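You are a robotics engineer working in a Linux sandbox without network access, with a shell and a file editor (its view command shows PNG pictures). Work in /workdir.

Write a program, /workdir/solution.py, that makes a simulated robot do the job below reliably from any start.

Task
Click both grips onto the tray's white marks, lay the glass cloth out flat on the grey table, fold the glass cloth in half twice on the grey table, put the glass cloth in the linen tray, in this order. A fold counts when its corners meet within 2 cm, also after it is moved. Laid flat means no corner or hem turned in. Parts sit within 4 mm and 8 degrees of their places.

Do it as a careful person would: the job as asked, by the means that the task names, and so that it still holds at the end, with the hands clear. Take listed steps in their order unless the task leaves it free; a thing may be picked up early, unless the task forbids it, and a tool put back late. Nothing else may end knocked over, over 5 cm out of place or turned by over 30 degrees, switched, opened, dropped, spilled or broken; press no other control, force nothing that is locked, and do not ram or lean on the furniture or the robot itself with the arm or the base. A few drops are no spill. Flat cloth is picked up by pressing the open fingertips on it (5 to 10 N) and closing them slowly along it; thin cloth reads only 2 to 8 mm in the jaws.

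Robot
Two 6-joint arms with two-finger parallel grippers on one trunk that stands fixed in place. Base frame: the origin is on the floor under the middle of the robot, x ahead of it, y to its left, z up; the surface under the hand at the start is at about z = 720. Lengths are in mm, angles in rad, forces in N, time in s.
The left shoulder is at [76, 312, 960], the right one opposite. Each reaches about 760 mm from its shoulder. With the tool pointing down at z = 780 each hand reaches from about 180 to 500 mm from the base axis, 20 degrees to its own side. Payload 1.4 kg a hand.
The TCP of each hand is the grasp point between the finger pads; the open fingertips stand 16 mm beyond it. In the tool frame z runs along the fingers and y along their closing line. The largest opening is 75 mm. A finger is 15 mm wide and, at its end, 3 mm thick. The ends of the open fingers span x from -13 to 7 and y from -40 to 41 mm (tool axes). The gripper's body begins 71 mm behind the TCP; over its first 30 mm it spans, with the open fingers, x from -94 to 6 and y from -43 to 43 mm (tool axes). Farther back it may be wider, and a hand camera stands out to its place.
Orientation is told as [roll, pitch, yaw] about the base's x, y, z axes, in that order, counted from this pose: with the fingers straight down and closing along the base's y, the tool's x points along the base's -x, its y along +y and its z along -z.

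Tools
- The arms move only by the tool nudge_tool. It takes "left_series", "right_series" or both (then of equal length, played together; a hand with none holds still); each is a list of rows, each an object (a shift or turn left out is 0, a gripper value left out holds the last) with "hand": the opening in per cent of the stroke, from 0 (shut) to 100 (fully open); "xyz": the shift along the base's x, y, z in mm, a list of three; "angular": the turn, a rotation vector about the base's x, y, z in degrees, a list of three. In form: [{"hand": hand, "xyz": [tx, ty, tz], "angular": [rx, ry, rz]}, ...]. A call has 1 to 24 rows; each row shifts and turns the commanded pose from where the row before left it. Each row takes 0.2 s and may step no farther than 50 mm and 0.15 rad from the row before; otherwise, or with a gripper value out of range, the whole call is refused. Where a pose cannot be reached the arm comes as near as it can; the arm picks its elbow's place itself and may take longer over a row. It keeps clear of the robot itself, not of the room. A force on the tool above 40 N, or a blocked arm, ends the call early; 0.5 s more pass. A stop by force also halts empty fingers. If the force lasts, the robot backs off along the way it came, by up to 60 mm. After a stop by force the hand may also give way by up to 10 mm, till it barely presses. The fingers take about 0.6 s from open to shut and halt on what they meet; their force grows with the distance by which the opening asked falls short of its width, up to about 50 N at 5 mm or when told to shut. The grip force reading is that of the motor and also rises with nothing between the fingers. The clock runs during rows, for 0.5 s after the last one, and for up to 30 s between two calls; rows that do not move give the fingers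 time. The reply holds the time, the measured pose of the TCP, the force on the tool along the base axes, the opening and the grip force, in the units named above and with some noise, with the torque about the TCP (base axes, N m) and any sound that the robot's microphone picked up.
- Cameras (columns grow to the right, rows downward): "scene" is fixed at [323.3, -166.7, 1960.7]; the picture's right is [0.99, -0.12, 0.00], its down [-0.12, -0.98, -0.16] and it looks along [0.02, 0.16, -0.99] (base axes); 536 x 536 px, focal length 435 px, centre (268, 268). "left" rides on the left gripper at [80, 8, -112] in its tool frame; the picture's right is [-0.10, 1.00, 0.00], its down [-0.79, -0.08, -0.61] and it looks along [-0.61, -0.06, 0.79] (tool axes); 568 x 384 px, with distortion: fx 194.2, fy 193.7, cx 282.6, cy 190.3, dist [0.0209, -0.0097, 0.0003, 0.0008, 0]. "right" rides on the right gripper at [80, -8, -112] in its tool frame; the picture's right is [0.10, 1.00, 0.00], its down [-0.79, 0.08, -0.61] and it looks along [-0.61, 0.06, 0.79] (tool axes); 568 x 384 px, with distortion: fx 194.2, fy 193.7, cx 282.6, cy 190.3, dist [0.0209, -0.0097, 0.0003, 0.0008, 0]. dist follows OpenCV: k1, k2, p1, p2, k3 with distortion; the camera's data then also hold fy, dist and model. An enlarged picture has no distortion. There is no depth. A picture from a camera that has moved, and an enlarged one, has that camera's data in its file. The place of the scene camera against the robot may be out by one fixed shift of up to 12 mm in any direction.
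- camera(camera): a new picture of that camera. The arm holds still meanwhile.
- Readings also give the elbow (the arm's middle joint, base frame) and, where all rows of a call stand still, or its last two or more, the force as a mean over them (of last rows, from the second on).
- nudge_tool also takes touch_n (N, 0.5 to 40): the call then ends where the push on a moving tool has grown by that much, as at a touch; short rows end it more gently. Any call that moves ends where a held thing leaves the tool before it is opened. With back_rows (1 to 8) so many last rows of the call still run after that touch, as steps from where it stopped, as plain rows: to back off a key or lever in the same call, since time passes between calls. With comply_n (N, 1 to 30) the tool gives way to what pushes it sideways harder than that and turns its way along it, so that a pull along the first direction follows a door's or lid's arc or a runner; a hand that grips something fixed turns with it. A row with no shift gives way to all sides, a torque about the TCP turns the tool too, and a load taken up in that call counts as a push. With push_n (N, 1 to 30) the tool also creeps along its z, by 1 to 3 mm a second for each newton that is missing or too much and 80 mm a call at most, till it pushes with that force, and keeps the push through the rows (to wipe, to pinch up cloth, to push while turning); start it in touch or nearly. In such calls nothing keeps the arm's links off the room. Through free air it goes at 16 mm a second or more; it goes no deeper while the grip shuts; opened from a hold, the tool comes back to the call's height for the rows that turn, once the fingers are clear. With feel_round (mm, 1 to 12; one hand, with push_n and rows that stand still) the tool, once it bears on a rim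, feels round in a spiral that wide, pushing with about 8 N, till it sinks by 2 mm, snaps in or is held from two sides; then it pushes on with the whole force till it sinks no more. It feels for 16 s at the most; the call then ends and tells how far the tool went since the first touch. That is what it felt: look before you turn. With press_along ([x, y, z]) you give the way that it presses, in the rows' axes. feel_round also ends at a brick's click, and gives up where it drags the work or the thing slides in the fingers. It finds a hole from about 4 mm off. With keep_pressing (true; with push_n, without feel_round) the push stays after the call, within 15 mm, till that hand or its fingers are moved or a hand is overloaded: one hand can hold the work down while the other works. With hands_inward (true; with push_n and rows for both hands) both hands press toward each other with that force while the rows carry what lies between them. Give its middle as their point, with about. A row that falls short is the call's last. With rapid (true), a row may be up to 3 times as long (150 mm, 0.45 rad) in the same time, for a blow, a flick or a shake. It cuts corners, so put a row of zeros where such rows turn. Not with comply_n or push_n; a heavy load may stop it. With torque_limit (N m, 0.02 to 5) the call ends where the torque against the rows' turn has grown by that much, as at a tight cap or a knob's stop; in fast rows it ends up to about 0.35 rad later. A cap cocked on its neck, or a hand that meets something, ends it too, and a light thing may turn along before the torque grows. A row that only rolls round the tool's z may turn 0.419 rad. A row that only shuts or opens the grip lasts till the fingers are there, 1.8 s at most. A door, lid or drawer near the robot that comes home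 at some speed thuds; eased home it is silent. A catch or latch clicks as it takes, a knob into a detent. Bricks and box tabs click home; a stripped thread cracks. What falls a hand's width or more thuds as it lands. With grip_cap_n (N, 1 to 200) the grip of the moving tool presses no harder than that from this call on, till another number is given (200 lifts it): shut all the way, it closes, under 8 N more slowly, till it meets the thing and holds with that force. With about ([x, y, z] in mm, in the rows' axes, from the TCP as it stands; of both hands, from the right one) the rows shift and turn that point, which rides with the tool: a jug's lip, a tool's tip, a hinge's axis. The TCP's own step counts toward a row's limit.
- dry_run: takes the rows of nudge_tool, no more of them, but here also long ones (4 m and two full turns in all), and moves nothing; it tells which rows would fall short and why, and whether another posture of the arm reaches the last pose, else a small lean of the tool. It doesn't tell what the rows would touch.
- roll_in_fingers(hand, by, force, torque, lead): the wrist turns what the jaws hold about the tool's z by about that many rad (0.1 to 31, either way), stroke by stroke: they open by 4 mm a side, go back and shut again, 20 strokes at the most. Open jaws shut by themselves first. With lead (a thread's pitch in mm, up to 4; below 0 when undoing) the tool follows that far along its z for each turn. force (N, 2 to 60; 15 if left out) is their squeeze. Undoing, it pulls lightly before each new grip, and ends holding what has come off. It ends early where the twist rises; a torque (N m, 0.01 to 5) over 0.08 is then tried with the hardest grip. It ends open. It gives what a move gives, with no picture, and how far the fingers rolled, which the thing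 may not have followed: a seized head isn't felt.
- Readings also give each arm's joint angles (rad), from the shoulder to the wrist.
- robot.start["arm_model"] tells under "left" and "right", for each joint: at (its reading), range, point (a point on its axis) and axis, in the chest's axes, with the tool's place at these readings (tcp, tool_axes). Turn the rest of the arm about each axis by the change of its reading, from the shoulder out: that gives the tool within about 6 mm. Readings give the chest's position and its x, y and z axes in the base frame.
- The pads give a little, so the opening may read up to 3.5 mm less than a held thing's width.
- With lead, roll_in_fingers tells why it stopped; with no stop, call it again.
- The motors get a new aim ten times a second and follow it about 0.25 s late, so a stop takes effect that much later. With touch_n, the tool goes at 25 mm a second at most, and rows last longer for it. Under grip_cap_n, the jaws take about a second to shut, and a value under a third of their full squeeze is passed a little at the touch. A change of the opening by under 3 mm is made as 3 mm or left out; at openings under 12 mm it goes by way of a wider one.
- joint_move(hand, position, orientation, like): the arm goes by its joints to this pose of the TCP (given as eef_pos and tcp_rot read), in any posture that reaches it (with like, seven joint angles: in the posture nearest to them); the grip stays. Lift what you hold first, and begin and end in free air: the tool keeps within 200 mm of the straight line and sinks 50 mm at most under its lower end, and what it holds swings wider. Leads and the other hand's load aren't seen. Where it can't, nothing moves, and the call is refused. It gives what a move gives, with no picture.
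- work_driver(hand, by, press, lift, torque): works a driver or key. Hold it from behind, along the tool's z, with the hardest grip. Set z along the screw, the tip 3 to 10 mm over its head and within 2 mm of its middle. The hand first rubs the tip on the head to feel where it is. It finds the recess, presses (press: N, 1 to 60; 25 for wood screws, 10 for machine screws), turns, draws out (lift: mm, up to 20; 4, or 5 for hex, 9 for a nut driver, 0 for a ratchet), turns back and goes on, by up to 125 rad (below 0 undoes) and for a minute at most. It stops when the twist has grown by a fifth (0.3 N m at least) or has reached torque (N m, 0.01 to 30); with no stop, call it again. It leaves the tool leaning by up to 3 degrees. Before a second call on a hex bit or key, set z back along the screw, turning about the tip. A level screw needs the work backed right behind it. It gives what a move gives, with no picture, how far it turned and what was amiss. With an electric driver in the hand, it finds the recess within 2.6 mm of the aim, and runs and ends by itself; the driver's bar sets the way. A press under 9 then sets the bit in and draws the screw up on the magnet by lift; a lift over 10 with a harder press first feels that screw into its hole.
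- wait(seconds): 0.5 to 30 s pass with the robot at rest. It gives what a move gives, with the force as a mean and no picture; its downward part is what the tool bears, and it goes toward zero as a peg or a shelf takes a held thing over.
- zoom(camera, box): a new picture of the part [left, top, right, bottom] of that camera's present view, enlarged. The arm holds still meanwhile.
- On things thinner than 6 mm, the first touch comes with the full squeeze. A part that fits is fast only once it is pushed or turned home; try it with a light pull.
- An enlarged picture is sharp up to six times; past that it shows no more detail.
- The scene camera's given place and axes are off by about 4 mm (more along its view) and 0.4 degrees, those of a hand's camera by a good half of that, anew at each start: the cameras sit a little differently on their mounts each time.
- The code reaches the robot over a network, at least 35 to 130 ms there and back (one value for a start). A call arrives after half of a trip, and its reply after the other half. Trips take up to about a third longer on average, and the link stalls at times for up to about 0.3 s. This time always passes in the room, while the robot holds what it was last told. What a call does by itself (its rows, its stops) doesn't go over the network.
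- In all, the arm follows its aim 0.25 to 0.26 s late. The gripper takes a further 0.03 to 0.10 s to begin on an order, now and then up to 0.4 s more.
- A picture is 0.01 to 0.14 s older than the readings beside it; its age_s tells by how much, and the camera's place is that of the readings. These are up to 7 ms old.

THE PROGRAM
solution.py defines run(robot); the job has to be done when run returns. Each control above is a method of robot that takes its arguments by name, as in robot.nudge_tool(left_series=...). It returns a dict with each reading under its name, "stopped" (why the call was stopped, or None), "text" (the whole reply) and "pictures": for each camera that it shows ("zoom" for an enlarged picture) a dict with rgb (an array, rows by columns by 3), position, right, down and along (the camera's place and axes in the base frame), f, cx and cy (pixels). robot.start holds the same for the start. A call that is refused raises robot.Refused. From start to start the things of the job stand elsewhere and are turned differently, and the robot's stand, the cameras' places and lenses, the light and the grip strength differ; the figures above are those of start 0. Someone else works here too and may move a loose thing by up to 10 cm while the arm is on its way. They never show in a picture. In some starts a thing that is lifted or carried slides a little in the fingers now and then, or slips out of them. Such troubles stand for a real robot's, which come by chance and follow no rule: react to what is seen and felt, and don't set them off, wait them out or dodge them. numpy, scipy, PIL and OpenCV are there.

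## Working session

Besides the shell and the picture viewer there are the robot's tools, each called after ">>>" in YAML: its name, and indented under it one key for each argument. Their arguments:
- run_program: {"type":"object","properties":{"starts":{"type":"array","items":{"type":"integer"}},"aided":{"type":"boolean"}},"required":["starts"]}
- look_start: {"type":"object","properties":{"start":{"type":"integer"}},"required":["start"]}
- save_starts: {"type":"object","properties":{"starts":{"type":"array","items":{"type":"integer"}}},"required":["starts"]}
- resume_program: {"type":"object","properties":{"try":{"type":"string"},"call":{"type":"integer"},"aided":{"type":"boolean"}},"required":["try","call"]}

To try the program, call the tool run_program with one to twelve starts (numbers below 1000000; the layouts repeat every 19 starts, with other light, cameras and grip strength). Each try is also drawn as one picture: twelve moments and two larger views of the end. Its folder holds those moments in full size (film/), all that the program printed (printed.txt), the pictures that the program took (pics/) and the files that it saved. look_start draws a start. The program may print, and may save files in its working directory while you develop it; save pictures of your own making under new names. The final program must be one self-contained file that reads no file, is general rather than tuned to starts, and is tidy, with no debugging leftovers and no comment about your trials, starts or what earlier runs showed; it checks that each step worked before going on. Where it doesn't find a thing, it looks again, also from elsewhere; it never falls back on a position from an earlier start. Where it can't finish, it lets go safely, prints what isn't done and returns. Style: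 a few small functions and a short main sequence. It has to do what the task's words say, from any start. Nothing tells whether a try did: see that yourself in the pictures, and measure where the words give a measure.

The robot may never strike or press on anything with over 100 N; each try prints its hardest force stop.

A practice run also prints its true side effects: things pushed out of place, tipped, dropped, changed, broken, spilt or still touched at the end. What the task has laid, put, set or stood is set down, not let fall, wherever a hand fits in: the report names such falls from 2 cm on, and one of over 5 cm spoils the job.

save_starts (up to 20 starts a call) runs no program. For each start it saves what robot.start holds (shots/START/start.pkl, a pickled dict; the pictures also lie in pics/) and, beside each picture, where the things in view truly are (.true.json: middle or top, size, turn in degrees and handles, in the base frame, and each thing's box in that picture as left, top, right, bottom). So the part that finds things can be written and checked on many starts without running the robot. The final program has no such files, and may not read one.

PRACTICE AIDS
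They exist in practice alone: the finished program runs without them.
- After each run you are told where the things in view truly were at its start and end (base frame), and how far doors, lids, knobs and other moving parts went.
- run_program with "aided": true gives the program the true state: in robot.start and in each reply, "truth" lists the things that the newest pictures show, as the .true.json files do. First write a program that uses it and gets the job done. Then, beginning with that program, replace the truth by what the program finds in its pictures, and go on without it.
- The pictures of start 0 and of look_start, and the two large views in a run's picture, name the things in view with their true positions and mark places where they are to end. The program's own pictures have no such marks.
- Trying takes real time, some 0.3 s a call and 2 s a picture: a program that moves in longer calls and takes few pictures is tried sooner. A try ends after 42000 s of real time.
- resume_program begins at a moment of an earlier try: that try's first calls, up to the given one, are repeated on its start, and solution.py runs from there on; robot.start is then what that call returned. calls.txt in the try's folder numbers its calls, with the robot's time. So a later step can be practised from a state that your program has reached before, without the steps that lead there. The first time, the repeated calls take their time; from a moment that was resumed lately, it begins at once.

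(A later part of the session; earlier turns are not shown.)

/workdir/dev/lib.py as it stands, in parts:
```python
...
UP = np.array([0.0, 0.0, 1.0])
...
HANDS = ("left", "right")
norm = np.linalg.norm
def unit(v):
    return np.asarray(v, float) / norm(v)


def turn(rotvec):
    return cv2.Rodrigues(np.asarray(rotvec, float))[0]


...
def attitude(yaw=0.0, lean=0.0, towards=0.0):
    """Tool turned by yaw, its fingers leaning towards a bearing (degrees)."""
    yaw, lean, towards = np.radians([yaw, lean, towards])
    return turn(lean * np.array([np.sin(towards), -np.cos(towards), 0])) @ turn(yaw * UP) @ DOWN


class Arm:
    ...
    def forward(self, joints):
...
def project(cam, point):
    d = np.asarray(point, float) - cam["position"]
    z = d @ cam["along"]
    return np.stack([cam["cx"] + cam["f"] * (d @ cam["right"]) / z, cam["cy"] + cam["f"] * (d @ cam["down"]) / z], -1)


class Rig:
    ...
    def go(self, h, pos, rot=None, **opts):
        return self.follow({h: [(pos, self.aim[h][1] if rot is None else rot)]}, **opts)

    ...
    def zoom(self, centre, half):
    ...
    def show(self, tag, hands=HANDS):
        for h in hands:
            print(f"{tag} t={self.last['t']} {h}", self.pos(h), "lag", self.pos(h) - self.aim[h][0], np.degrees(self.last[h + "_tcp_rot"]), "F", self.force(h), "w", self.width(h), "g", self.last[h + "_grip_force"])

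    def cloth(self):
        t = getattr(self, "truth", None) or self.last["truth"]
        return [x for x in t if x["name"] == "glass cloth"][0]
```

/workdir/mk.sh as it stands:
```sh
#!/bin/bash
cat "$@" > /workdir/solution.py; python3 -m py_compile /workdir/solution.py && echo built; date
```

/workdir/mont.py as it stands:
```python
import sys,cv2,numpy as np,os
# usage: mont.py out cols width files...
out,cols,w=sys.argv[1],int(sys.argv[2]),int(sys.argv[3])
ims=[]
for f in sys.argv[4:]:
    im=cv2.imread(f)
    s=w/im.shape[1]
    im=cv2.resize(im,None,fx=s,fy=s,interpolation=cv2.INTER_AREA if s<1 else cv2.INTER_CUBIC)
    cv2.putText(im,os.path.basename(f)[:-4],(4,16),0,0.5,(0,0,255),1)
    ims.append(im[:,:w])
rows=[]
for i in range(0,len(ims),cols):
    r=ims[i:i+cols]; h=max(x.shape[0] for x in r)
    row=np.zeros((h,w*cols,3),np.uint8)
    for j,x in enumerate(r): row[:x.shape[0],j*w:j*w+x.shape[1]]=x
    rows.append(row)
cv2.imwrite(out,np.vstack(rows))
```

```bash
cd /workdir; ls runs/006_start0; cat > dev/fitcal.py <<'EOF'
import sys,pickle,json
sys.path.insert(0,'dev')
from lib import *
from scipy.optimize import least_squares
from scipy.spatial import ConvexHull
def rounded(a,b,r,n=8):
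    pts=[]
    for k,(sx,sy) in enumerate(((1,1),(-1,1),(-1,-1),(1,-1))):
        for t in np.linspace(k*np.pi/2,(k+1)*np.pi/2,n):
            pts.append([sx*(a-r)+r*np.cos(t),sy*(b-r)+r*np.sin(t)])
    return np.array(pts)
def rays(pic,px):
    K=np.array([[pic['f'],0,pic['cx']],[0,pic.get('fy',pic['f']),pic['cy']],[0,0,1]])
    u=cv2.undistortPoints(np.asarray(px,float).reshape(-1,1,2),K,np.array(pic.get('dist',np.zeros(5)),float)).reshape(-1,2)
    d=np.c_[u,np.ones(len(u))]
    return d/norm(d,axis=1)[:,None]
def outline(pic):
    rgb=pic['rgb'].astype(np.float32)
    yel=(np.minimum(rgb[...,0],rgb[...,1]*1.15)-rgb[...,2])/(rgb.sum(2)/3+10)
    m=((yel>0.42)&(rgb[...,1]>0.72*rgb[...,0])&(rgb[...,1]>70)).astype(np.uint8)
    n,l,st,_=cv2.connectedComponentsWithStats(m)
    k=1+np.argmax(st[1:,4]); m=np.isin(l,[i for i in range(1,n) if st[i,4]>0.05*st[k,4]]).astype(np.uint8)
    cs=np.vstack([c[:,0] for c in cv2.findContours(m,cv2.RETR_EXTERNAL,cv2.CHAIN_APPROX_NONE)[0]])
    hull=cv2.convexHull(cs)
    dark=cv2.dilate((rgb.max(2)<85).astype(np.uint8),np.ones((7,7)))
    keep=[p for p in cs if cv2.pointPolygonTest(hull,(float(p[0]),float(p[1])),True)<1.5 and 3<p[0]<564 and 3<p[1]<380 and not dark[p[1],p[0]]]
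    return np.array(keep)
def resid(C,R,d,verts,f):
    v=(verts-C)@R; v/=norm(v,axis=1)[:,None]
    a=unit(v.mean(0)); e1=unit(np.cross(a,[0.3,0.7,0.1])); e2=np.cross(a,e1)
    uv=np.c_[v@e1,v@e2]/(v@a)[:,None]
    h=ConvexHull(uv).vertices
    n=np.cross(v[h],np.roll(v[h],-1,0)); n/=norm(n,axis=1)[:,None]
    n*=-np.sign(n@a)[:,None]
    return (d@n.T).max(1)*f+0.3
if __name__=='__main__':
  for run in sys.argv[1:]:
    D=pickle.load(open(f'runs/{run}/calib.pkl','rb'))
    tr=[x for x in D['start']['truth'] if x['name']=='linen tray'][0]
    o=rounded(165,125,20)@turn(UP*np.radians(tr['yaw']+90))[:2,:2].T+tr['centre'][:2]
    verts=np.vstack([np.c_[o,np.full(len(o),z)] for z in (721,759.5)])
    out=[]
    for s in D['data']:
        pic=s['pic']; px=outline(pic); d=rays(pic,px)
        C0=pic['position']; R0=np.c_[pic['right'],pic['down'],pic['along']]
        def f(x): 
            r=turn(x[3:]/200)
            return np.r_[resid(C0+x[:3],r@R0,d,verts,pic['f']),x*0.02]
        x=np.zeros(6)
        for sc in (10,3,1): x=least_squares(f,x,loss='soft_l1' if sc>1 else 'cauchy',f_scale=sc,diff_step=None).x
        r=f(x)[:-6]
        rot=turn(x[3:]/200); tip=C0+x[:3]+rot@(s['pos']-C0)-s['pos']
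        print(s['h'],s['pos'].round(0),'n',len(px),'res %.2f'%np.median(abs(r)),'dC',x[:3],'dTCP',tip,'rot(tool)',np.degrees(x[3:]/200)@s['rot'])
        out.append(dict(s,d=d,x=x,verts=verts))
    pickle.dump((out,D['start']),open(f'runs/{run}/fit.pkl','wb'))
EOF
python3 dev/fitcal.py 006_start0
```

```text
calib.pkl
calls.txt
film
film.png
pics
printed.txt
solution.py
left [372. 366. 869.] n 323 res 2.11 dC [ -52.8 -148.1 -115.2] dTCP [ -24.  -128.3  -84.7] rot(tool) [ -9.4 -16.6  -4.5]
left [324. 155. 920.] n 355 res 0.17 dC [ 5.  11.1  3.5] dTCP [ 0.4 10.6 -0.2] rot(tool) [-0.2  1.4  3.7]
left [440.  95. 906.] n 268 res 0.21 dC [-7.5  5.8 -4.3] dTCP [-5.5  3.2 -4.6] rot(tool) [-1.3  0.3  3.9]
left [266. 261. 885.] n 585 res 0.19 dC [8.1 3.  3.5] dTCP [ 2.7  6.1 -0.6] rot(tool) [0.9 1.2 3.7]
left [321.  82. 934.] n 241 res 0.24 dC [ -5.2  -2.8 -12.9] dTCP [ -3.5  -1.8 -10.2] rot(tool) [-1.7 -1.1  4.2]
left [290. 130. 865.] n 395 res 0.13 dC [ 4.1 14.3  2.4] dTCP [-0.6 12.6 -0.6] rot(tool) [-0.2  1.4  3.5]
left [437. 363. 867.] n 173 res 0.17 dC [ -68.  -114.1  -87.7] dTCP [-50.3 -81.5 -52.2] rot(tool) [  9.3 -20.3  -3.2]
left [320. 206. 857.] n 344 res 0.33 dC [ 95.8 -31.5 -72.3] dTCP [ 97.3 -14.9 -50.5] rot(tool) [ -6.1 -11.8   6.6]
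left [325. 443. 922.] n 296 res 0.45 dC [ -50.6 -243.9 -117.8] dTCP [ -24.6 -194.4  -90.9] rot(tool) [-23.1  -9.1 -10. ]
left [528. 228. 858.] n 283 res 0.18 dC [-39.   -9.8 -83.9] dTCP [ -1.3  -6.8 -66.7] rot(tool) [18.7 -5.2  1.9]
left [294. 194. 842.] n 186 res 0.62 dC [ 99.  -41.3 -44.6] dTCP [ 96.4 -19.8 -42.8] rot(tool) [-14.   -2.7   4.4]
left [329. 215. 884.] n 276 res 0.33 dC [  37.4  -61.2 -125.9] dTCP [ 60.1 -30.  -94.7] rot(tool) [  4.7 -19.2   7.6]
left [498. 324. 848.] n 252 res 0.24 dC [  62.2   27.1 -101.8] dTCP [ 36.6  -0.7 -70.6] rot(tool) [  3.2 -19.3  10. ]
left [350. 278. 926.] n 406 res 0.16 dC [6.3 7.  3.2] dTCP [0.  4.9 0.3] rot(tool) [1.1 1.3 3.1]
left [527. 100. 929.] n 399 res 0.22 dC [-1.3  1.  -2.7] dTCP [-1.9  0.1 -3.6] rot(tool) [-2.4  0.4  3.1]
left [323. 146. 888.] n 606 res 0.19 dC [-4.9 12.3 -4.1] dTCP [-6.1  9.  -5.3] rot(tool) [-0.7  0.7  3.2]
left [316. 243. 877.] n 214 res 0.40 dC [  1.2 -62.  -80.1] dTCP [ 12.9 -47.4 -66. ] rot(tool) [ -4.3 -10.    3.4]
left [311. 226. 883.] n 246 res 0.29 dC [106.5   0.6 -22. ] dTCP [ 97.9  -5.9 -33.5] rot(tool) [-2.5  6.3  4.3]
left [326. 190. 896.] n 398 res 0.71 dC [-29.8 -24.7 -78.7] dTCP [-12.4 -18.  -63.5] rot(tool) [-5.8 -8.8 -0.5]
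left [324. 240. 876.] n 209 res 0.26 dC [ 62.6 -20.8 -54.5] dTCP [ 65.  -22.8 -52.5] rot(tool) [ 0.1 -1.   2.1]
left [346. 207. 894.] n 368 res 0.21 dC [-11.5 -13.4 -12.6] dTCP [ -8.2  -8.3 -15.3] rot(tool) [-3.1  1.9  1.2]
left [580. 413. 942.] n 453 res 0.23 dC [ 5.   9.5 -3.7] dTCP [-1.   6.9 -3.2] rot(tool) [ 1.5 -1.1  2.3]
right [326.  17. 916.] n 63 res 0.54 dC [ 118.7   37.5 -114.5] dTCP [ 117.8   50.6 -100.5] rot(tool) [ 2.8 -6.9  3.2]
right [403.  56. 851.] n 159 res 0.15 dC [ 3.2 -1.3 -1.5] dTCP [ 3.6 -3.  -2.9] rot(tool) [ 2.1  0.7 -2.4]
right [ 380. -124.  897.] n 42 res 0.11 dC [ 10.4 -24.4  13.1] dTCP [  8.2 -26.6   8.4] rot(tool) [ 1.7  2.1 -0.8]
right [330.  30. 880.] n 75 res 0.17 dC [  2.8  -6.3 -10.7] dTCP [  3.6  -6.8 -10.3] rot(tool) [ 2.4 -0.5 -2.7]
right [332.   2. 818.] n 81 res 0.34 dC [ 95.8 101.3 -36.4] dTCP [ 93.1 103.2 -36.3] rot(tool) [ 1.3  0.1 -4.1]
right [411.  92. 837.] n 73 res 0.21 dC [  8.1   2.5 -12.4] dTCP [ 11.3  -0.3 -13.6] rot(tool) [ 2.6  1.5 -2. ]
right [340. -62. 942.] n 72 res 0.87 dC [  25.8   69.3 -143.6] dTCP [  44.7   65.7 -123.9] rot(tool) [ -2.  -10.9   7.5]
right [300.  -6. 855.] n 95 res 0.26 dC [142.5 121.3 -59.9] dTCP [136.8 126.8 -58.5] rot(tool) [-0.4 -0.9 -5. ]
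right [410. 113. 923.] n 190 res 0.22 dC [-17.4  17.1  14.2] dTCP [-10.8   7.9   4.6] rot(tool) [ 1.6  6.1 -0.6]
right [336.  79. 904.] n 130 res 0.28 dC [ 254.4  126.5 -232. ] dTCP [ 198.5  147.4 -182. ] rot(tool) [ -7.4 -27.5 -24.6]
right [419.  56. 928.] n 96 res 0.30 dC [-17.   12.6  -2.4] dTCP [-12.5   6.3  -3. ] rot(tool) [ 4.7 -0.8 -1.1]
right [303. 140. 842.] n 177 res 0.22 dC [-5.4 -1.  -5.9] dTCP [-1.1 -4.9 -6.3] rot(tool) [ 3.   2.  -2.4]
right [254. -50. 939.] n 110 res 0.18 dC [ 119.3  187.1 -207. ] dTCP [ 166.1  184.  -183.9] rot(tool) [17.6 -7.2 11.3]
right [348. 139. 861.] n 487 res 0.18 dC [ -1.9  -2.7 -12.8] dTCP [ 1.1 -4.6 -9.9] rot(tool) [ 2.1 -2.  -1.9]
right [253.   2. 908.] n 73 res 0.35 dC [227.4  56.6 -68.7] dTCP [193.6  64.6 -59.9] rot(tool) [-15.3  -3.8  -3.6]
right [324.  44. 841.] n 257 res 0.14 dC [ -0.9  -6.8 -14.3] dTCP [  2.1  -6.6 -10.1] rot(tool) [ 1.3 -2.3 -2.1]
right [361. -12. 891.] n 10 res 0.27 dC [7.8 0.  9. ] dTCP [13.  -9.3  3.6] rot(tool) [ 9.4  3.2 -7.9]
right [395. 112. 851.] n 231 res 0.17 dC [ 4.8 -5.6 -4.9] dTCP [ 5.4 -7.1 -5.5] rot(tool) [ 2.2  0.2 -2. ]
right [ 386. -112.  866.] n 30 res 0.28 dC [ 66.1 299.  -52.7] dTCP [ 97.4 252.2 -82.9] rot(tool) [-8.3 27.9 24.1]
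right [386.   3. 916.] n 70 res 0.22 dC [  5.3   1.8 -13.1] dTCP [  7.3  -0.1 -14.1] rot(tool) [ 2.9  0.8 -2.9]
right [338.  39. 880.] n 46 res 0.21 dC [ -2.4  -2.4 -14.7] dTCP [  1.   -4.  -13.7] rot(tool) [ 3.5 -0.7 -2.2]
right [370.  29. 834.] n 127 res 0.11 dC [ 6.7 -2.2  5.2] dTCP [ 6.4 -4.5  1.6] rot(tool) [ 1.4  1.7 -1.6]
```

```bash
cd /workdir; cat > dev/v1.py <<'EOF'
import sys,pickle
sys.path.insert(0,'dev')
from fitcal import *
D=pickle.load(open(f'runs/006_start0/calib.pkl','rb'))
ims=[]
for i in (0,1,6,7,8,9,22,23,26):
    pic=D['data'][i]['pic']; im=pic['rgb'][:,:,::-1].copy()
    for p in outline(pic): im[p[1],p[0]]=(0,0,255)
    ims.append(im)
cv2.imwrite('m.png',np.vstack([np.hstack(ims[i:i+3]) for i in (0,3,6)]))
EOF
python3 dev/v1.py
```

```text
(no output)
```

View /workdir/m.png

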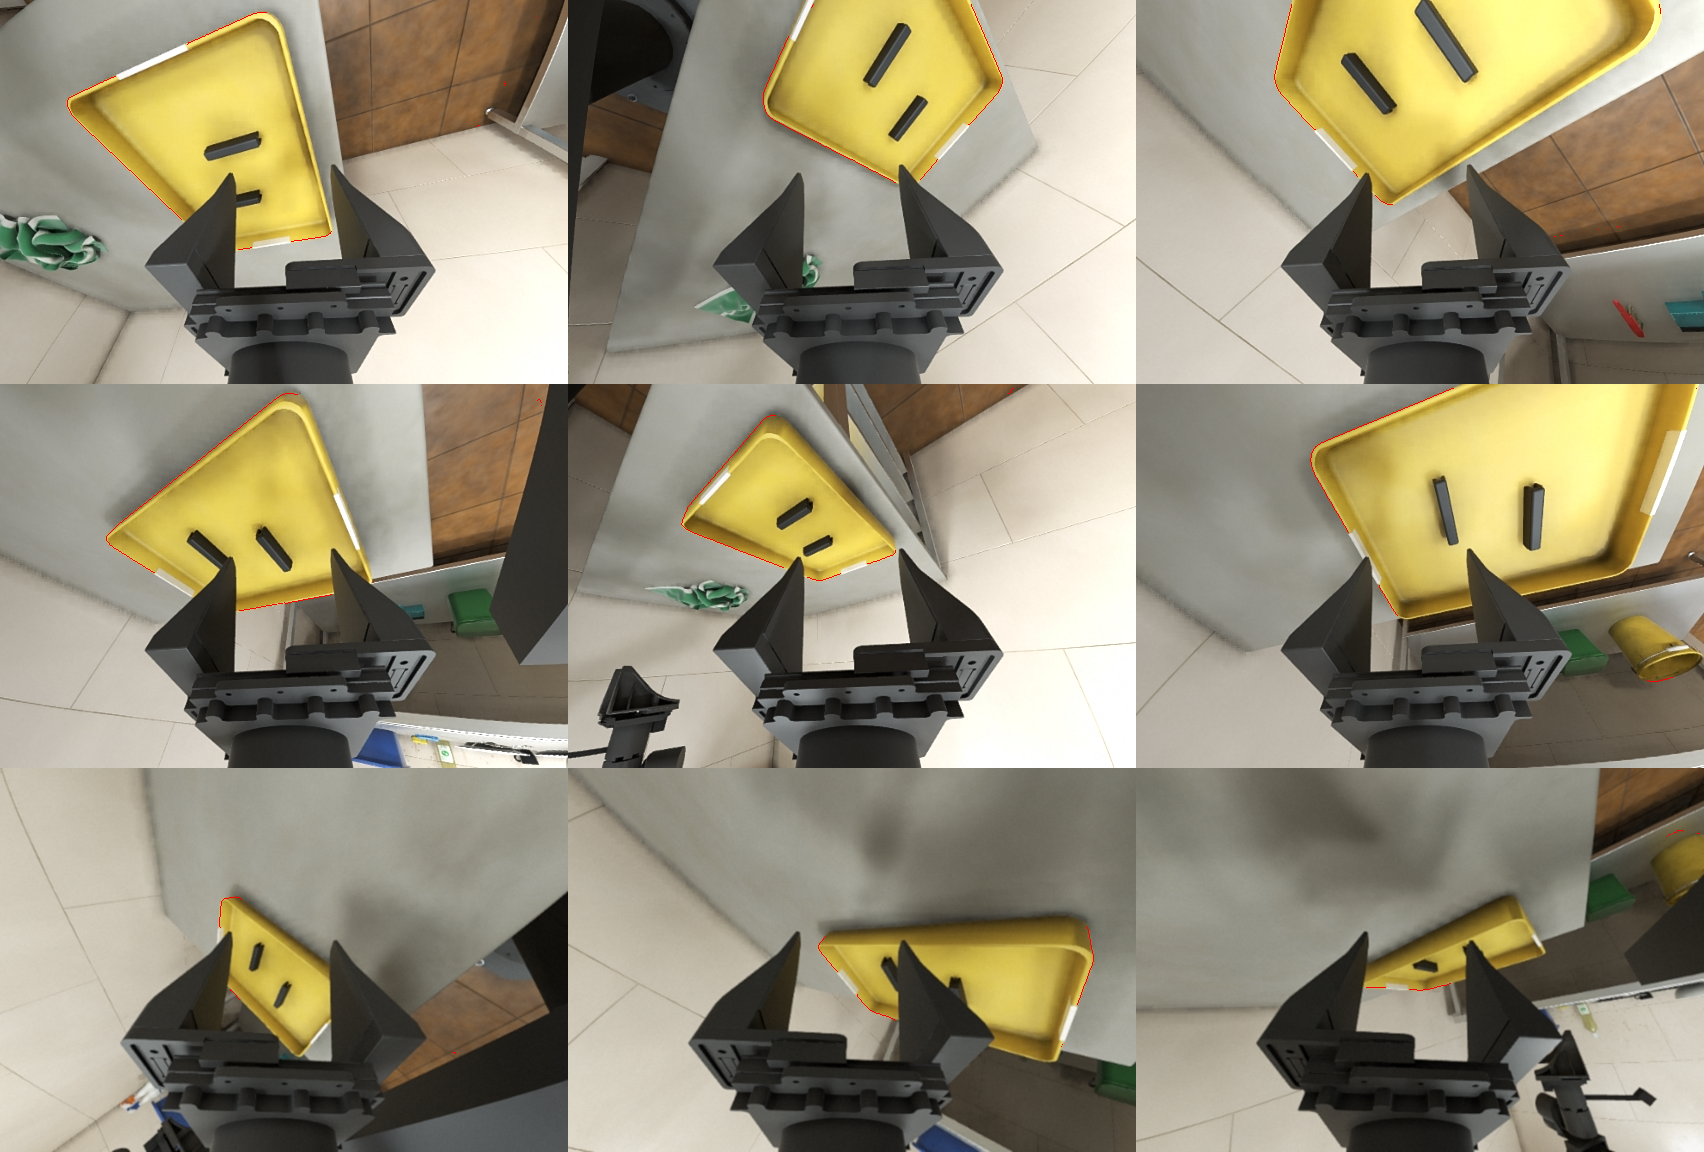

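```bash
cd /workdir; cat > dev/fitcal2.py <<'EOF'
import sys,pickle
sys.path.insert(0,'dev')
from fitcal import *
np.set_printoptions(precision=2)
def outline2(pic,verts):
    rgb=pic['rgb'].astype(np.float32)
    H,W=rgb.shape[:2]
    yy,xx=np.mgrid[:H:4,:W:4]
    d=rays(pic,np.c_[xx.ravel(),yy.ravel()])
    R0=np.c_[pic['right'],pic['down'],pic['along']]
    gate=cv2.resize((resid(pic['position'],R0,d,verts,pic['f'])<22).reshape(xx.shape).astype(np.uint8),(W,H),interpolation=cv2.INTER_NEAREST)
    yel=(rgb[...,1]-rgb[...,2])/(rgb.sum(2)/3+10)
    m=((yel>0.33)&(rgb[...,1]>0.74*rgb[...,0])&(rgb[...,1]<1.1*rgb[...,0])&(rgb[...,1]>50)&(gate>0)).astype(np.uint8)
    m=cv2.morphologyEx(m,cv2.MORPH_OPEN,np.ones((2,2)),anchor=(0,0)) if 0 else m
    n,l,st,_=cv2.connectedComponentsWithStats(m)
    k=1+np.argmax(st[1:,4]); m=np.isin(l,[i for i in range(1,n) if st[i,4]>0.1*st[k,4]]).astype(np.uint8)
    cs=np.vstack([c[:,0] for c in cv2.findContours(m,cv2.RETR_EXTERNAL,cv2.CHAIN_APPROX_NONE)[0]])
    hull=cv2.convexHull(cs)
    dark=cv2.dilate(((rgb.max(2)<75)&(yel<0.2)).astype(np.uint8),np.ones((7,7)))
    keep=[p for p in cs if cv2.pointPolygonTest(hull,(float(p[0]),float(p[1])),True)<1.8 and 3<p[0]<564 and 3<p[1]<380 and not dark[p[1],p[0]]]
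    return np.array(keep)
def grav(arm,q):
    tcp,R,P,A=arm.forward(q)
    # rough link masses
    coms=[(P[1]+P[2])/2,(P[2]+P[3])/2,P[3],tcp+R@[-44,0,-120]]
    ms=[1.2,1.0,0.7,0.9]; first=[1,2,3,5]
    tau=np.zeros(6)
    for c,m,j in zip(coms,ms,first):
        for i in range(j+1): tau[i]+=A[i]@np.cross((c-P[i])/1000,[0,0,-9.81*m])
    return tau
for run in sys.argv[1:]:
    D=pickle.load(open(f'runs/{run}/calib.pkl','rb'))
    tr=[x for x in D['start']['truth'] if x['name']=='linen tray'][0]
    o=rounded(165,125,20)@turn(UP*np.radians(tr['yaw']+90))[:2,:2].T+tr['centre'][:2]
    verts=np.vstack([np.c_[o,np.full(len(o),z)] for z in (721,759.5)])
    for h in HANDS:
        arm=Arm(D['start']['arm_model'][h],np.array([0,0,960.]))
        S=[dict(s) for s in D['data'] if s['h']==h]
        for s in S:
            px=outline2(s['pic'],verts); s['d']=rays(s['pic'],px[::3]); s['q6']=np.array(s['q'])[arm.real]
            s['fk']=arm.forward(s['q6']); s['tau']=grav(arm,s['q6'])
        print(run,h,'fk-vs-read',np.abs([s['fk'][0]-s['pos'] for s in S]).max(0), 'tau range',np.ptp([s['tau'] for s in S],axis=0))
        def pose(s,x,mode):
            dq=np.radians(x[:6]+x[6:12]*s['tau']*(mode>0))
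            p,R=arm.forward(s['q6']+dq)[:2]
            rot=R@s['fk'][1].T
            pic=s['pic']
            C=p+rot@(pic['position']-s['fk'][0])+R@x[12:15]
            return C,R@turn(np.radians(x[15:18]))@R.T@rot@np.c_[pic['right'],pic['down'],pic['along']],p-s['fk'][0]
        for mode in (0,1):
            def f(x):
                r=[resid(*pose(s,x,mode)[:2],s['d'],verts,194) for s in S]
                return np.concatenate(r+[x[:12]*0.1,x[12:15]*0.7,x[15:]*3])
            x=np.zeros(18)
            for sc in (3,0.7): x=least_squares(f,x,loss='cauchy',f_scale=sc).x
            med=[np.median(abs(resid(*pose(s,x,mode)[:2],s['d'],verts,194))) for s in S]
            print(' mode',mode,'off',x[:6],'comp',x[6:12],'mount',x[12:],'med',np.mean(med).round(2),np.max(med).round(2))
        print('   dTCP rms',np.sqrt(np.mean([pose(s,x,1)[2]**2 for s in S],0)), np.round(med,1))
EOF
time python3 dev/fitcal2.py 006_start0 006_start9 006_start17
```

```text
006_start0 left fk-vs-read [0.53 0.54 0.5 ] tau range [0.   9.94 0.97 0.62 0.32 0.  ]
 mode 0 off [-0.11 -1.26 -0.01  1.96 -0.12 -3.07] comp [ 0. -0. -0. -0. -0.  0.] mount [ 1.31  1.18  6.45 -0.06  0.42  0.02] med 0.98 2.75
 mode 1 off [ 0.18  0.4  -0.76  1.51  0.06 -2.98] comp [ 0.   -0.06  0.07  0.37 -3.59  0.12] mount [1.4  2.71 2.48 0.18 0.15 0.04] med 0.81 1.87
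   dTCP rms [4.45 2.75 2.16] [1.6 0.7 0.9 0.3 0.7 1.9 1.8 1.2 0.5 0.5 0.5 0.5 0.5 0.5 0.3 0.6 0.4 0.5 1.1 0.3 1.4 1. ]
006_start0 right fk-vs-read [0.72 0.66 0.69] tau range [0.   6.63 1.22 0.45 0.35 0.  ]
 mode 0 off [ 0.12  0.47  0.27  0.02  2.42 -1.49] comp [-0.  0.  0. -0. -0. -0.] mount [ 4.09 -1.59  4.39 -0.59 -0.48  0.02] med 0.63 1.22
 mode 1 off [ 0.13  0.25  0.44 -0.16  2.42 -1.48] comp [ 0.    0.01 -0.    0.17 -0.4  -0.1 ] mount [ 3.94 -1.47  4.5  -0.58 -0.46  0.02] med 0.62 1.16
   dTCP rms [3.57 6.33 4.25] [0.5 0.7 0.9 0.3 0.8 0.7 0.5 0.3 0.4 0.4 0.7 0.6 0.5 0.3 1.  0.3 0.8 1.2 0.9 0.6 0.5 0.8]
006_start9 left fk-vs-read [0.6  0.68 0.41] tau range [ 0.   10.31  1.26  0.49  0.32  0.  ]
 mode 0 off [-1.07 -0.63  0.65 -0.15 -1.9   0.35] comp [ 0. -0.  0. -0.  0. -0.] mount [ 2.33 -1.72 -0.65 -0.06 -0.44  0.03] med 0.57 1.49
 mode 1 off [-1.05 -0.67  0.26 -0.55 -1.91  0.31] comp [-0.    0.01  0.14 -0.16 -1.27  0.09] mount [ 2.47 -1.8  -1.44 -0.12 -0.51  0.02] med 0.53 1.19
   dTCP rms [1.99 1.86 1.96] [0.5 0.9 0.3 0.6 0.5 1.  1.2 0.3 0.5 0.6 0.4 0.5 0.8 0.3 0.5 0.2 0.2 0.4 0.5 0.3 0.6 0.3]
006_start9 right fk-vs-read [0.53 0.66 0.98] tau range [0.   6.13 1.24 0.61 0.31 0.  ]
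 mode 0 off [-0.7   0.18  0.34  1.68  0.22 -1.17] comp [ 0.  0.  0. -0. -0. -0.] mount [-0.39  0.45  1.58 -0.13 -0.23 -0.03] med 0.68 1.37
 mode 1 off [-0.68 -0.02  1.07  1.95  0.32 -1.23] comp [-0.    0.01 -0.21  0.88 -0.74  0.37] mount [ 0.55  1.27  3.91 -0.08 -0.4  -0.06] med 0.59 1.06
   dTCP rms [ 2.97 11.27  2.72] [0.5 0.9 0.6 0.6 0.3 0.5 0.6 0.8 0.6 0.4 0.5 0.7 0.8 0.6 0.3 0.2 0.7 0.8 1.1 0.6 0.4 0.6]
006_start17 left fk-vs-read [0.5  0.61 0.44] tau range [0.   8.17 1.45 0.63 0.38 0.  ]
 mode 0 off [-0.79  0.7   3.12 -6.89 -0.33  3.66] comp [-0.  0. -0.  0.  0. -0.] mount [ -0.19   0.29 -16.27   0.65  -0.59  -1.07] med 1.38 4.4
 mode 1 off [-0.7  -0.69  0.76 -7.11 -0.25  4.8 ] comp [ 0.    0.03  0.69 -1.24  1.65  0.04] mount [ -0.68   2.03 -14.95   0.52  -0.46  -0.06] med 1.27 3.43
   dTCP rms [ 8.03  3.88 13.16] [2.4 1.2 1.  1.6 0.6 2.5 0.5 0.8 0.9 1.3 0.8 1.1 0.9 3.4 0.5 1.9 1.  0.9 0.9 0.4 1.  2.4]
006_start17 right fk-vs-read [0.44 0.84 0.65] tau range [0.   8.53 1.21 0.52 0.23 0.  ]
 mode 0 off [ 0.71  0.15  1.47 -3.09  1.4   1.17] comp [-0.  0.  0. -0. -0. -0.] mount [13.11 -1.75 -2.34 -0.51 -1.18  0.06] med 0.76 1.95
 mode 1 off [ 0.5  -3.07  5.1  -3.27  1.12  1.  ] comp [ 0.    0.15 -0.38  0.34  2.44 -0.08] mount [10.46 -2.87  0.34 -0.39 -0.74  0.04] med 0.67 1.63
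   dTCP rms [2.38 1.98 1.52] [1.6 0.9 0.6 0.6 1.4 1.2 0.8 0.4 0.5 0.4 0.4 0.4 0.4 0.5 0.2 1.1 0.6 0.6 0.7 0.3 0.5 0.6]
real	0m43.221s
user	1m3.063s
sys	0m0.386s
```

```bash
cd /workdir
cat > dev/e4.py <<'EOF'
import pickle
def run(robot):
    g = Rig(robot)
    tray = np.array([x for x in robot.start["truth"] if x["name"] == "linen tray"][0]["centre"])
    table = np.array([x for x in robot.start["truth"] if x["name"] == "grey table"][0]["top"])
    g.go("left", [170, 520, 960], attitude(60), step=45)
    g.go("right", [130, -80, 1010], attitude(75, 25, 75), step=45)
    g.show("park")
    D = dict(start=dict(robot.start), last=dict(g.last))
    D["full"] = robot.camera(camera="scene")["pictures"]["scene"]
    D["table"] = g.zoom(table, 600)
    D["tray"] = g.zoom(tray, 230)
    D["cloth"] = g.zoom(g.cloth()["centre"], 230)
    D["work"] = g.zoom([430, -150, 720], 380)
    pickle.dump(D, open("pics.pkl", "wb"))
EOF
./mk.sh dev/lib.py dev/e4.py
```

```text
built
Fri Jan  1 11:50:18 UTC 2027
```

>>> run_program:
  starts: [1,3,4,5,7,9,12,13,17,18]
  aided: true

```text
start 1: the program ran to its end; ended at 6 s after 7 calls; force stops 0; side effects: none; picture: runs/007_start1/film.png
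truly, at the start (base frame, mm): linen tray middle [440.0, 248.0, 740.0], turned -91.0 degrees; tray grip middle [391.0, 270.0, 736.0], turned -91.0 degrees; tray grip middle [490.0, 227.0, 736.0], turned -91.0 degrees; glass cloth middle [489.0, -268.0, 738.0], its own corners [[434.0, -154.0, 721.0], [576.0, -178.0, 721.0], [482.0, -300.0, 743.0], [325.0, -360.0, 722.0]], 30% lying open; grey table top [597.0, -61.0, 720.0], turned -90.0 degrees; linen tray top [440.0, 248.0, 725.0], turned -1.0 degrees
truly, at the end (base frame, mm): linen tray middle [440.0, 248.0, 740.0], turned -91.0 degrees; tray grip middle [391.0, 270.0, 736.0], turned -91.0 degrees; tray grip middle [490.0, 227.0, 736.0], turned -91.0 degrees; glass cloth middle [489.0, -268.0, 738.0], its own corners [[434.0, -154.0, 721.0], [576.0, -178.0, 721.0], [482.0, -300.0, 743.0], [325.0, -360.0, 722.0]], 30% lying open; grey table top [597.0, -61.0, 720.0], turned -90.0 degrees; linen tray top [440.0, 248.0, 725.0], turned -1.0 degrees
park t=5.2 left [170.  520.2 960.2] lag [0.  0.2 0.2] [ 0.1  0.  59.7] F [-0.2 -0.2  1. ] w 75.1 g 0.0
park t=5.2 right [ 129.8  -80.4 1010. ] lag [-0.2 -0.4  0. ] [  0.4 -25.1  74.7] F [1.1 1.7 1.3] w 75.1 g 0.0

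start 3: the program ran to its end; ended at 5 s after 7 calls; force stops 0; side effects: none; picture: runs/007_start3/film.png
truly, at the start (base frame, mm): linen tray middle [454.0, 299.0, 740.0], turned -93.0 degrees; tray grip middle [405.0, 321.0, 736.0], turned -93.0 degrees; tray grip middle [503.0, 276.0, 736.0], turned -93.0 degrees; glass cloth middle [489.0, -218.0, 738.0], its own corners [[434.0, -104.0, 721.0], [576.0, -128.0, 721.0], [482.0, -250.0, 743.0], [325.0, -310.0, 722.0]], 30% lying open; grey table top [597.0, -11.0, 720.0], turned -90.0 degrees; linen tray top [454.0, 299.0, 725.0], turned -3.0 degrees
truly, at the end (base frame, mm): linen tray middle [454.0, 299.0, 740.0], turned -93.0 degrees; tray grip middle [405.0, 321.0, 736.0], turned -93.0 degrees; tray grip middle [503.0, 276.0, 736.0], turned -93.0 degrees; glass cloth middle [489.0, -218.0, 738.0], its own corners [[434.0, -104.0, 721.0], [576.0, -128.0, 721.0], [482.0, -250.0, 743.0], [325.0, -310.0, 722.0]], 30% lying open; grey table top [597.0, -11.0, 720.0], turned -90.0 degrees; linen tray top [454.0, 299.0, 725.0], turned -3.0 degrees
park t=5.1 left [168.8 519.7 960.3] lag [-1.2 -0.3  0.3] [ 0.2 -0.3 59.9] F [-0.5  0.  -0.6] w 75.0 g 0.0
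park t=5.1 right [ 130.5  -79.5 1009.6] lag [ 0.5  0.5 -0.4] [ -0.1 -25.   74.8] F [ 1.2 -0.6 -1.7] w 75.0 g 0.1

start 4: the program ran to its end; ended at 6 s after 7 calls; force stops 0; side effects: none; picture: runs/007_start4/film.png
truly, at the start (base frame, mm): linen tray middle [390.0, 259.0, 740.0], turned -89.0 degrees; tray grip middle [339.0, 278.0, 736.0], turned -89.0 degrees; tray grip middle [440.0, 240.0, 736.0], turned -89.0 degrees; glass cloth middle [439.0, -268.0, 738.0], its own corners [[384.0, -154.0, 721.0], [526.0, -178.0, 721.0], [432.0, -300.0, 743.0], [275.0, -360.0, 722.0]], 30% lying open; grey table top [547.0, -61.0, 720.0], turned -90.0 degrees; linen tray top [390.0, 259.0, 725.0], turned 1.0 degrees
truly, at the end (base frame, mm): linen tray middle [390.0, 259.0, 740.0], turned -89.0 degrees; tray grip middle [339.0, 278.0, 736.0], turned -89.0 degrees; tray grip middle [440.0, 240.0, 736.0], turned -89.0 degrees; glass cloth middle [439.0, -268.0, 738.0], its own corners [[384.0, -154.0, 721.0], [526.0, -178.0, 721.0], [432.0, -300.0, 743.0], [275.0, -360.0, 722.0]], 30% lying open; grey table top [547.0, -61.0, 720.0], turned -90.0 degrees; linen tray top [390.0, 259.0, 725.0], turned 1.0 degrees
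park t=5.2 left [169.1 520.7 958.9] lag [-0.9  0.7 -1.1] [ 0.1 -0.2 60.1] F [ 0.2 -2.6 -1. ] w 74.9 g 0.1
park t=5.2 right [ 131.5  -80.7 1010.2] lag [ 1.5 -0.7  0.2] [ -0.2 -24.8  75. ] F [1.  0.9 1.7] w 74.9 g 0.1

start 5: the program ran to its end; ended at 6 s after 7 calls; force stops 0; side effects: none; picture: runs/007_start5/film.png
truly, at the start (base frame, mm): linen tray middle [447.0, 250.0, 740.0], turned -99.0 degrees; tray grip middle [401.0, 278.0, 736.0], turned -99.0 degrees; tray grip middle [493.0, 222.0, 736.0], turned -99.0 degrees; glass cloth middle [489.0, -268.0, 738.0], its own corners [[434.0, -154.0, 721.0], [576.0, -178.0, 721.0], [482.0, -300.0, 743.0], [325.0, -360.0, 722.0]], 30% lying open; grey table top [597.0, -61.0, 720.0], turned -90.0 degrees; linen tray top [447.0, 250.0, 725.0], turned -9.0 degrees
truly, at the end (base frame, mm): linen tray middle [447.0, 250.0, 740.0], turned -99.0 degrees; tray grip middle [401.0, 278.0, 736.0], turned -99.0 degrees; tray grip middle [493.0, 222.0, 736.0], turned -99.0 degrees; glass cloth middle [489.0, -268.0, 738.0], its own corners [[434.0, -154.0, 721.0], [576.0, -178.0, 721.0], [482.0, -300.0, 743.0], [325.0, -360.0, 722.0]], 30% lying open; grey table top [597.0, -61.0, 720.0], turned -90.0 degrees; linen tray top [447.0, 250.0, 725.0], turned -9.0 degrees
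park t=5.2 left [170.4 520.8 961.5] lag [0.4 0.8 1.5] [ 0.1 -0.1 59.6] F [ 0.1 -0.2 -0.1] w 75.1 g 0.1
park t=5.2 right [ 130.4  -82.1 1010.9] lag [ 0.4 -2.1  0.9] [  0.2 -24.8  74.5] F [0.1 0.  2.2] w 75.1 g 0.0

start 7: the program ran to its end; ended at 6 s after 7 calls; force stops 0; side effects: none; picture: runs/007_start7/film.png
truly, at the start (base frame, mm): linen tray middle [392.0, 319.0, 740.0], turned -91.0 degrees; tray grip middle [343.0, 340.0, 736.0], turned -91.0 degrees; tray grip middle [442.0, 298.0, 736.0], turned -91.0 degrees; glass cloth middle [439.0, -218.0, 738.0], its own corners [[384.0, -104.0, 721.0], [526.0, -128.0, 721.0], [432.0, -250.0, 743.0], [275.0, -310.0, 722.0]], 30% lying open; grey table top [547.0, -11.0, 720.0], turned -90.0 degrees; linen tray top [392.0, 319.0, 725.0], turned -1.0 degrees
truly, at the end (base frame, mm): linen tray middle [392.0, 319.0, 740.0], turned -91.0 degrees; tray grip middle [343.0, 340.0, 736.0], turned -91.0 degrees; tray grip middle [442.0, 298.0, 736.0], turned -91.0 degrees; glass cloth middle [439.0, -218.0, 738.0], its own corners [[384.0, -104.0, 721.0], [526.0, -128.0, 721.0], [432.0, -250.0, 743.0], [275.0, -310.0, 722.0]], 30% lying open; grey table top [547.0, -11.0, 720.0], turned -90.0 degrees; linen tray top [392.0, 319.0, 725.0], turned -1.0 degrees
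park t=5.2 left [170.2 520.3 960.4] lag [0.2 0.3 0.4] [ 0.  -0.2 59.9] F [0.9 1.3 0.9] w 74.9 g 0.0
park t=5.2 right [ 131.   -80.8 1009.6] lag [ 1.  -0.8 -0.4] [  0.3 -25.1  74.7] F [0.8 2.  1.3] w 74.9 g 0.0

start 9: the program ran to its end; ended at 6 s after 7 calls; force stops 0; side effects: none; picture: runs/007_start9/film.png
truly, at the start (base frame, mm): linen tray middle [505.0, 218.0, 740.0], turned -92.0 degrees; tray grip middle [456.0, 240.0, 736.0], turned -92.0 degrees; tray grip middle [555.0, 196.0, 736.0], turned -92.0 degrees; glass cloth middle [539.0, -318.0, 738.0], its own corners [[484.0, -204.0, 721.0], [626.0, -228.0, 721.0], [532.0, -350.0, 743.0], [375.0, -410.0, 722.0]], 30% lying open; grey table top [647.0, -111.0, 720.0], turned -90.0 degrees; linen tray top [505.0, 218.0, 725.0], turned -2.0 degrees
truly, at the end (base frame, mm): linen tray middle [505.0, 218.0, 740.0], turned -92.0 degrees; tray grip middle [456.0, 240.0, 736.0], turned -92.0 degrees; tray grip middle [555.0, 196.0, 736.0], turned -92.0 degrees; glass cloth middle [539.0, -318.0, 738.0], its own corners [[484.0, -204.0, 721.0], [626.0, -228.0, 721.0], [532.0, -350.0, 743.0], [375.0, -410.0, 722.0]], 30% lying open; grey table top [647.0, -111.0, 720.0], turned -90.0 degrees; linen tray top [505.0, 218.0, 725.0], turned -2.0 degrees
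park t=5.2 left [170.6 521.3 959.7] lag [ 0.6  1.3 -0.3] [ 0.1 -0.1 59.8] F [1.3 0.5 0.1] w 74.9 g 0.0
park t=5.2 right [ 130.1  -81.3 1009.3] lag [ 0.1 -1.3 -0.7] [  0.4 -24.9  74.2] F [0.1 0.8 2.2] w 74.9 g 0.1

start 12: the program ran to its end; ended at 5 s after 7 calls; force stops 0; side effects: none; picture: runs/007_start12/film.png
truly, at the start (base frame, mm): linen tray middle [499.0, 259.0, 740.0], turned -95.0 degrees; tray grip middle [451.0, 283.0, 736.0], turned -95.0 degrees; tray grip middle [547.0, 234.0, 736.0], turned -95.0 degrees; glass cloth middle [539.0, -268.0, 738.0], its own corners [[484.0, -154.0, 721.0], [626.0, -178.0, 721.0], [532.0, -300.0, 743.0], [375.0, -360.0, 722.0]], 30% lying open; grey table top [647.0, -61.0, 720.0], turned -90.0 degrees; linen tray top [499.0, 259.0, 725.0], turned -5.0 degrees
truly, at the end (base frame, mm): linen tray middle [499.0, 259.0, 740.0], turned -95.0 degrees; tray grip middle [451.0, 283.0, 736.0], turned -95.0 degrees; tray grip middle [547.0, 234.0, 736.0], turned -95.0 degrees; glass cloth middle [539.0, -268.0, 738.0], its own corners [[484.0, -154.0, 721.0], [626.0, -178.0, 721.0], [532.0, -300.0, 743.0], [375.0, -360.0, 722.0]], 30% lying open; grey table top [647.0, -61.0, 720.0], turned -90.0 degrees; linen tray top [499.0, 259.0, 725.0], turned -5.0 degrees
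park t=5.1 left [170.1 520.  961.7] lag [0.1 0.  1.7] [ 0.1 -0.3 59.7] F [-0.2  0.2  0.5] w 75.0 g 0.0
park t=5.1 right [ 129.   -79.1 1008.2] lag [-1.   0.9 -1.8] [  0.3 -24.9  75. ] F [1.7 3.3 3.2] w 75.0 g 0.1

start 13: the program ran to its end; ended at 5 s after 7 calls; force stops 0; side effects: none; picture: runs/007_start13/film.png
truly, at the start (base frame, mm): linen tray middle [394.0, 358.0, 740.0], turned -94.0 degrees; tray grip middle [346.0, 382.0, 736.0], turned -94.0 degrees; tray grip middle [443.0, 335.0, 736.0], turned -94.0 degrees; glass cloth middle [439.0, -168.0, 738.0], its own corners [[384.0, -54.0, 721.0], [526.0, -78.0, 721.0], [432.0, -200.0, 743.0], [275.0, -260.0, 722.0]], 30% lying open; grey table top [547.0, 39.0, 720.0], turned -90.0 degrees; linen tray top [394.0, 358.0, 725.0], turned -4.0 degrees
truly, at the end (base frame, mm): linen tray middle [394.0, 358.0, 740.0], turned -94.0 degrees; tray grip middle [346.0, 382.0, 736.0], turned -94.0 degrees; tray grip middle [443.0, 335.0, 736.0], turned -94.0 degrees; glass cloth middle [439.0, -168.0, 738.0], its own corners [[384.0, -54.0, 721.0], [526.0, -78.0, 721.0], [432.0, -200.0, 743.0], [275.0, -260.0, 722.0]], 30% lying open; grey table top [547.0, 39.0, 720.0], turned -90.0 degrees; linen tray top [394.0, 358.0, 725.0], turned -4.0 degrees
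park t=5.1 left [170.1 519.5 960.9] lag [ 0.1 -0.5  0.9] [ 0.1 -0.1 59.7] F [ 0.   0.7 -0.5] w 75.1 g 0.0
park t=5.1 right [ 130.3  -80.4 1009.3] lag [ 0.3 -0.4 -0.7] [  0.1 -24.6  74.6] F [0.6 1.6 2.2] w 75.1 g 0.0

start 17: the program ran to its end; ended at 6 s after 7 calls; force stops 0; side effects: none; picture: runs/007_start17/film.png
truly, at the start (base frame, mm): linen tray middle [397.0, 372.0, 740.0], turned -91.0 degrees; tray grip middle [348.0, 393.0, 736.0], turned -91.0 degrees; tray grip middle [447.0, 351.0, 736.0], turned -91.0 degrees; glass cloth middle [439.0, -168.0, 738.0], its own corners [[384.0, -54.0, 721.0], [526.0, -78.0, 721.0], [432.0, -200.0, 743.0], [275.0, -260.0, 722.0]], 30% lying open; grey table top [547.0, 39.0, 720.0], turned -90.0 degrees; linen tray top [397.0, 372.0, 725.0], turned -1.0 degrees
truly, at the end (base frame, mm): linen tray middle [397.0, 372.0, 740.0], turned -91.0 degrees; tray grip middle [348.0, 393.0, 736.0], turned -91.0 degrees; tray grip middle [447.0, 351.0, 736.0], turned -91.0 degrees; glass cloth middle [439.0, -168.0, 738.0], its own corners [[384.0, -54.0, 721.0], [526.0, -78.0, 721.0], [432.0, -200.0, 743.0], [275.0, -260.0, 722.0]], 30% lying open; grey table top [547.0, 39.0, 720.0], turned -90.0 degrees; linen tray top [397.0, 372.0, 725.0], turned -1.0 degrees
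park t=5.2 left [173.4 521.6 960.9] lag [3.4 1.6 0.9] [ 0.1  0.1 59.9] F [-1.  -1.4 -0.8] w 75.0 g 0.1
park t=5.2 right [ 131.3  -76.9 1009.1] lag [ 1.3  3.1 -0.9] [  0.1 -25.2  74.9] F [1.  2.  2.1] w 75.0 g 0.0

start 18: the program ran to its end; ended at 6 s after 7 calls; force stops 0; side effects: none; picture: runs/007_start18/film.png
truly, at the start (base frame, mm): linen tray middle [442.0, 273.0, 740.0], turned -90.0 degrees; tray grip middle [392.0, 293.0, 736.0], turned -90.0 degrees; tray grip middle [492.0, 253.0, 736.0], turned -90.0 degrees; glass cloth middle [489.0, -268.0, 738.0], its own corners [[434.0, -154.0, 721.0], [576.0, -178.0, 721.0], [482.0, -300.0, 743.0], [325.0, -360.0, 722.0]], 30% lying open; grey table top [597.0, -61.0, 720.0], turned -90.0 degrees; linen tray top [442.0, 273.0, 725.0], turned 0.0 degrees
truly, at the end (base frame, mm): linen tray middle [442.0, 273.0, 740.0], turned -90.0 degrees; tray grip middle [392.0, 293.0, 736.0], turned -90.0 degrees; tray grip middle [492.0, 253.0, 736.0], turned -90.0 degrees; glass cloth middle [489.0, -268.0, 738.0], its own corners [[434.0, -154.0, 721.0], [576.0, -178.0, 721.0], [482.0, -300.0, 743.0], [325.0, -360.0, 722.0]], 30% lying open; grey table top [597.0, -61.0, 720.0], turned -90.0 degrees; linen tray top [442.0, 273.0, 725.0], turned 0.0 degrees
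park t=5.2 left [170.5 519.2 960.9] lag [ 0.5 -0.8  0.9] [-0.1  0.2 59.6] F [ 0.6 -0.9  0.4] w 74.9 g 0.0
park t=5.2 right [ 130.7  -79.  1012. ] lag [0.7 1.  2. ] [  0.1 -25.   74.7] F [1.1 1.2 1.8] w 74.9 g 0.1
```

```bash
cd /workdir; cat > dev/v2.py <<'EOF'
import sys,pickle,glob
sys.path.insert(0,'dev')
from lib import *
def topview(pic,x0,x1,y0,y1,z=720,s=1.0):
    # rows: x descending (far at top); cols: y descending (left at left)
    X,Y=np.meshgrid(np.arange(x1,x0,-s),np.arange(y1,y0,-s),indexing='ij')
    u=project(pic,np.dstack([X,Y,np.full_like(X,z)])).astype(np.float32)
    return cv2.remap(pic['rgb'],u[...,0]-0.5,u[...,1]-0.5,cv2.INTER_LINEAR)
if __name__=='__main__':
    ims=[]
    for i in (1,3,4,5,7,9,12,13,17,18):
        D=pickle.load(open(f'runs/007_start{i}/pics.pkl','rb'))
        im=topview(D['full'],0,1150,-700,650,s=3.5)[:,:,::-1].copy()
        t=[x for x in D['start']['truth'] if x['name']=='grey table'][0]['top']
        for sx in (-1,1):
            for sy in (-1,1):
                cv2.circle(im,(int((650-t[1]-sy*475)/3.5),int((1150-t[0]-sx*390)/3.5)),2,(0,0,255),-1)
        cv2.putText(im,str(i),(5,25),0,0.9,(0,0,255),2)
        ims.append(im)
    cv2.imwrite('m.png',np.vstack([np.hstack(ims[i:i+5]) for i in (0,5)]))
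EOF
python3 dev/v2.py
```

```text
(no output)
```

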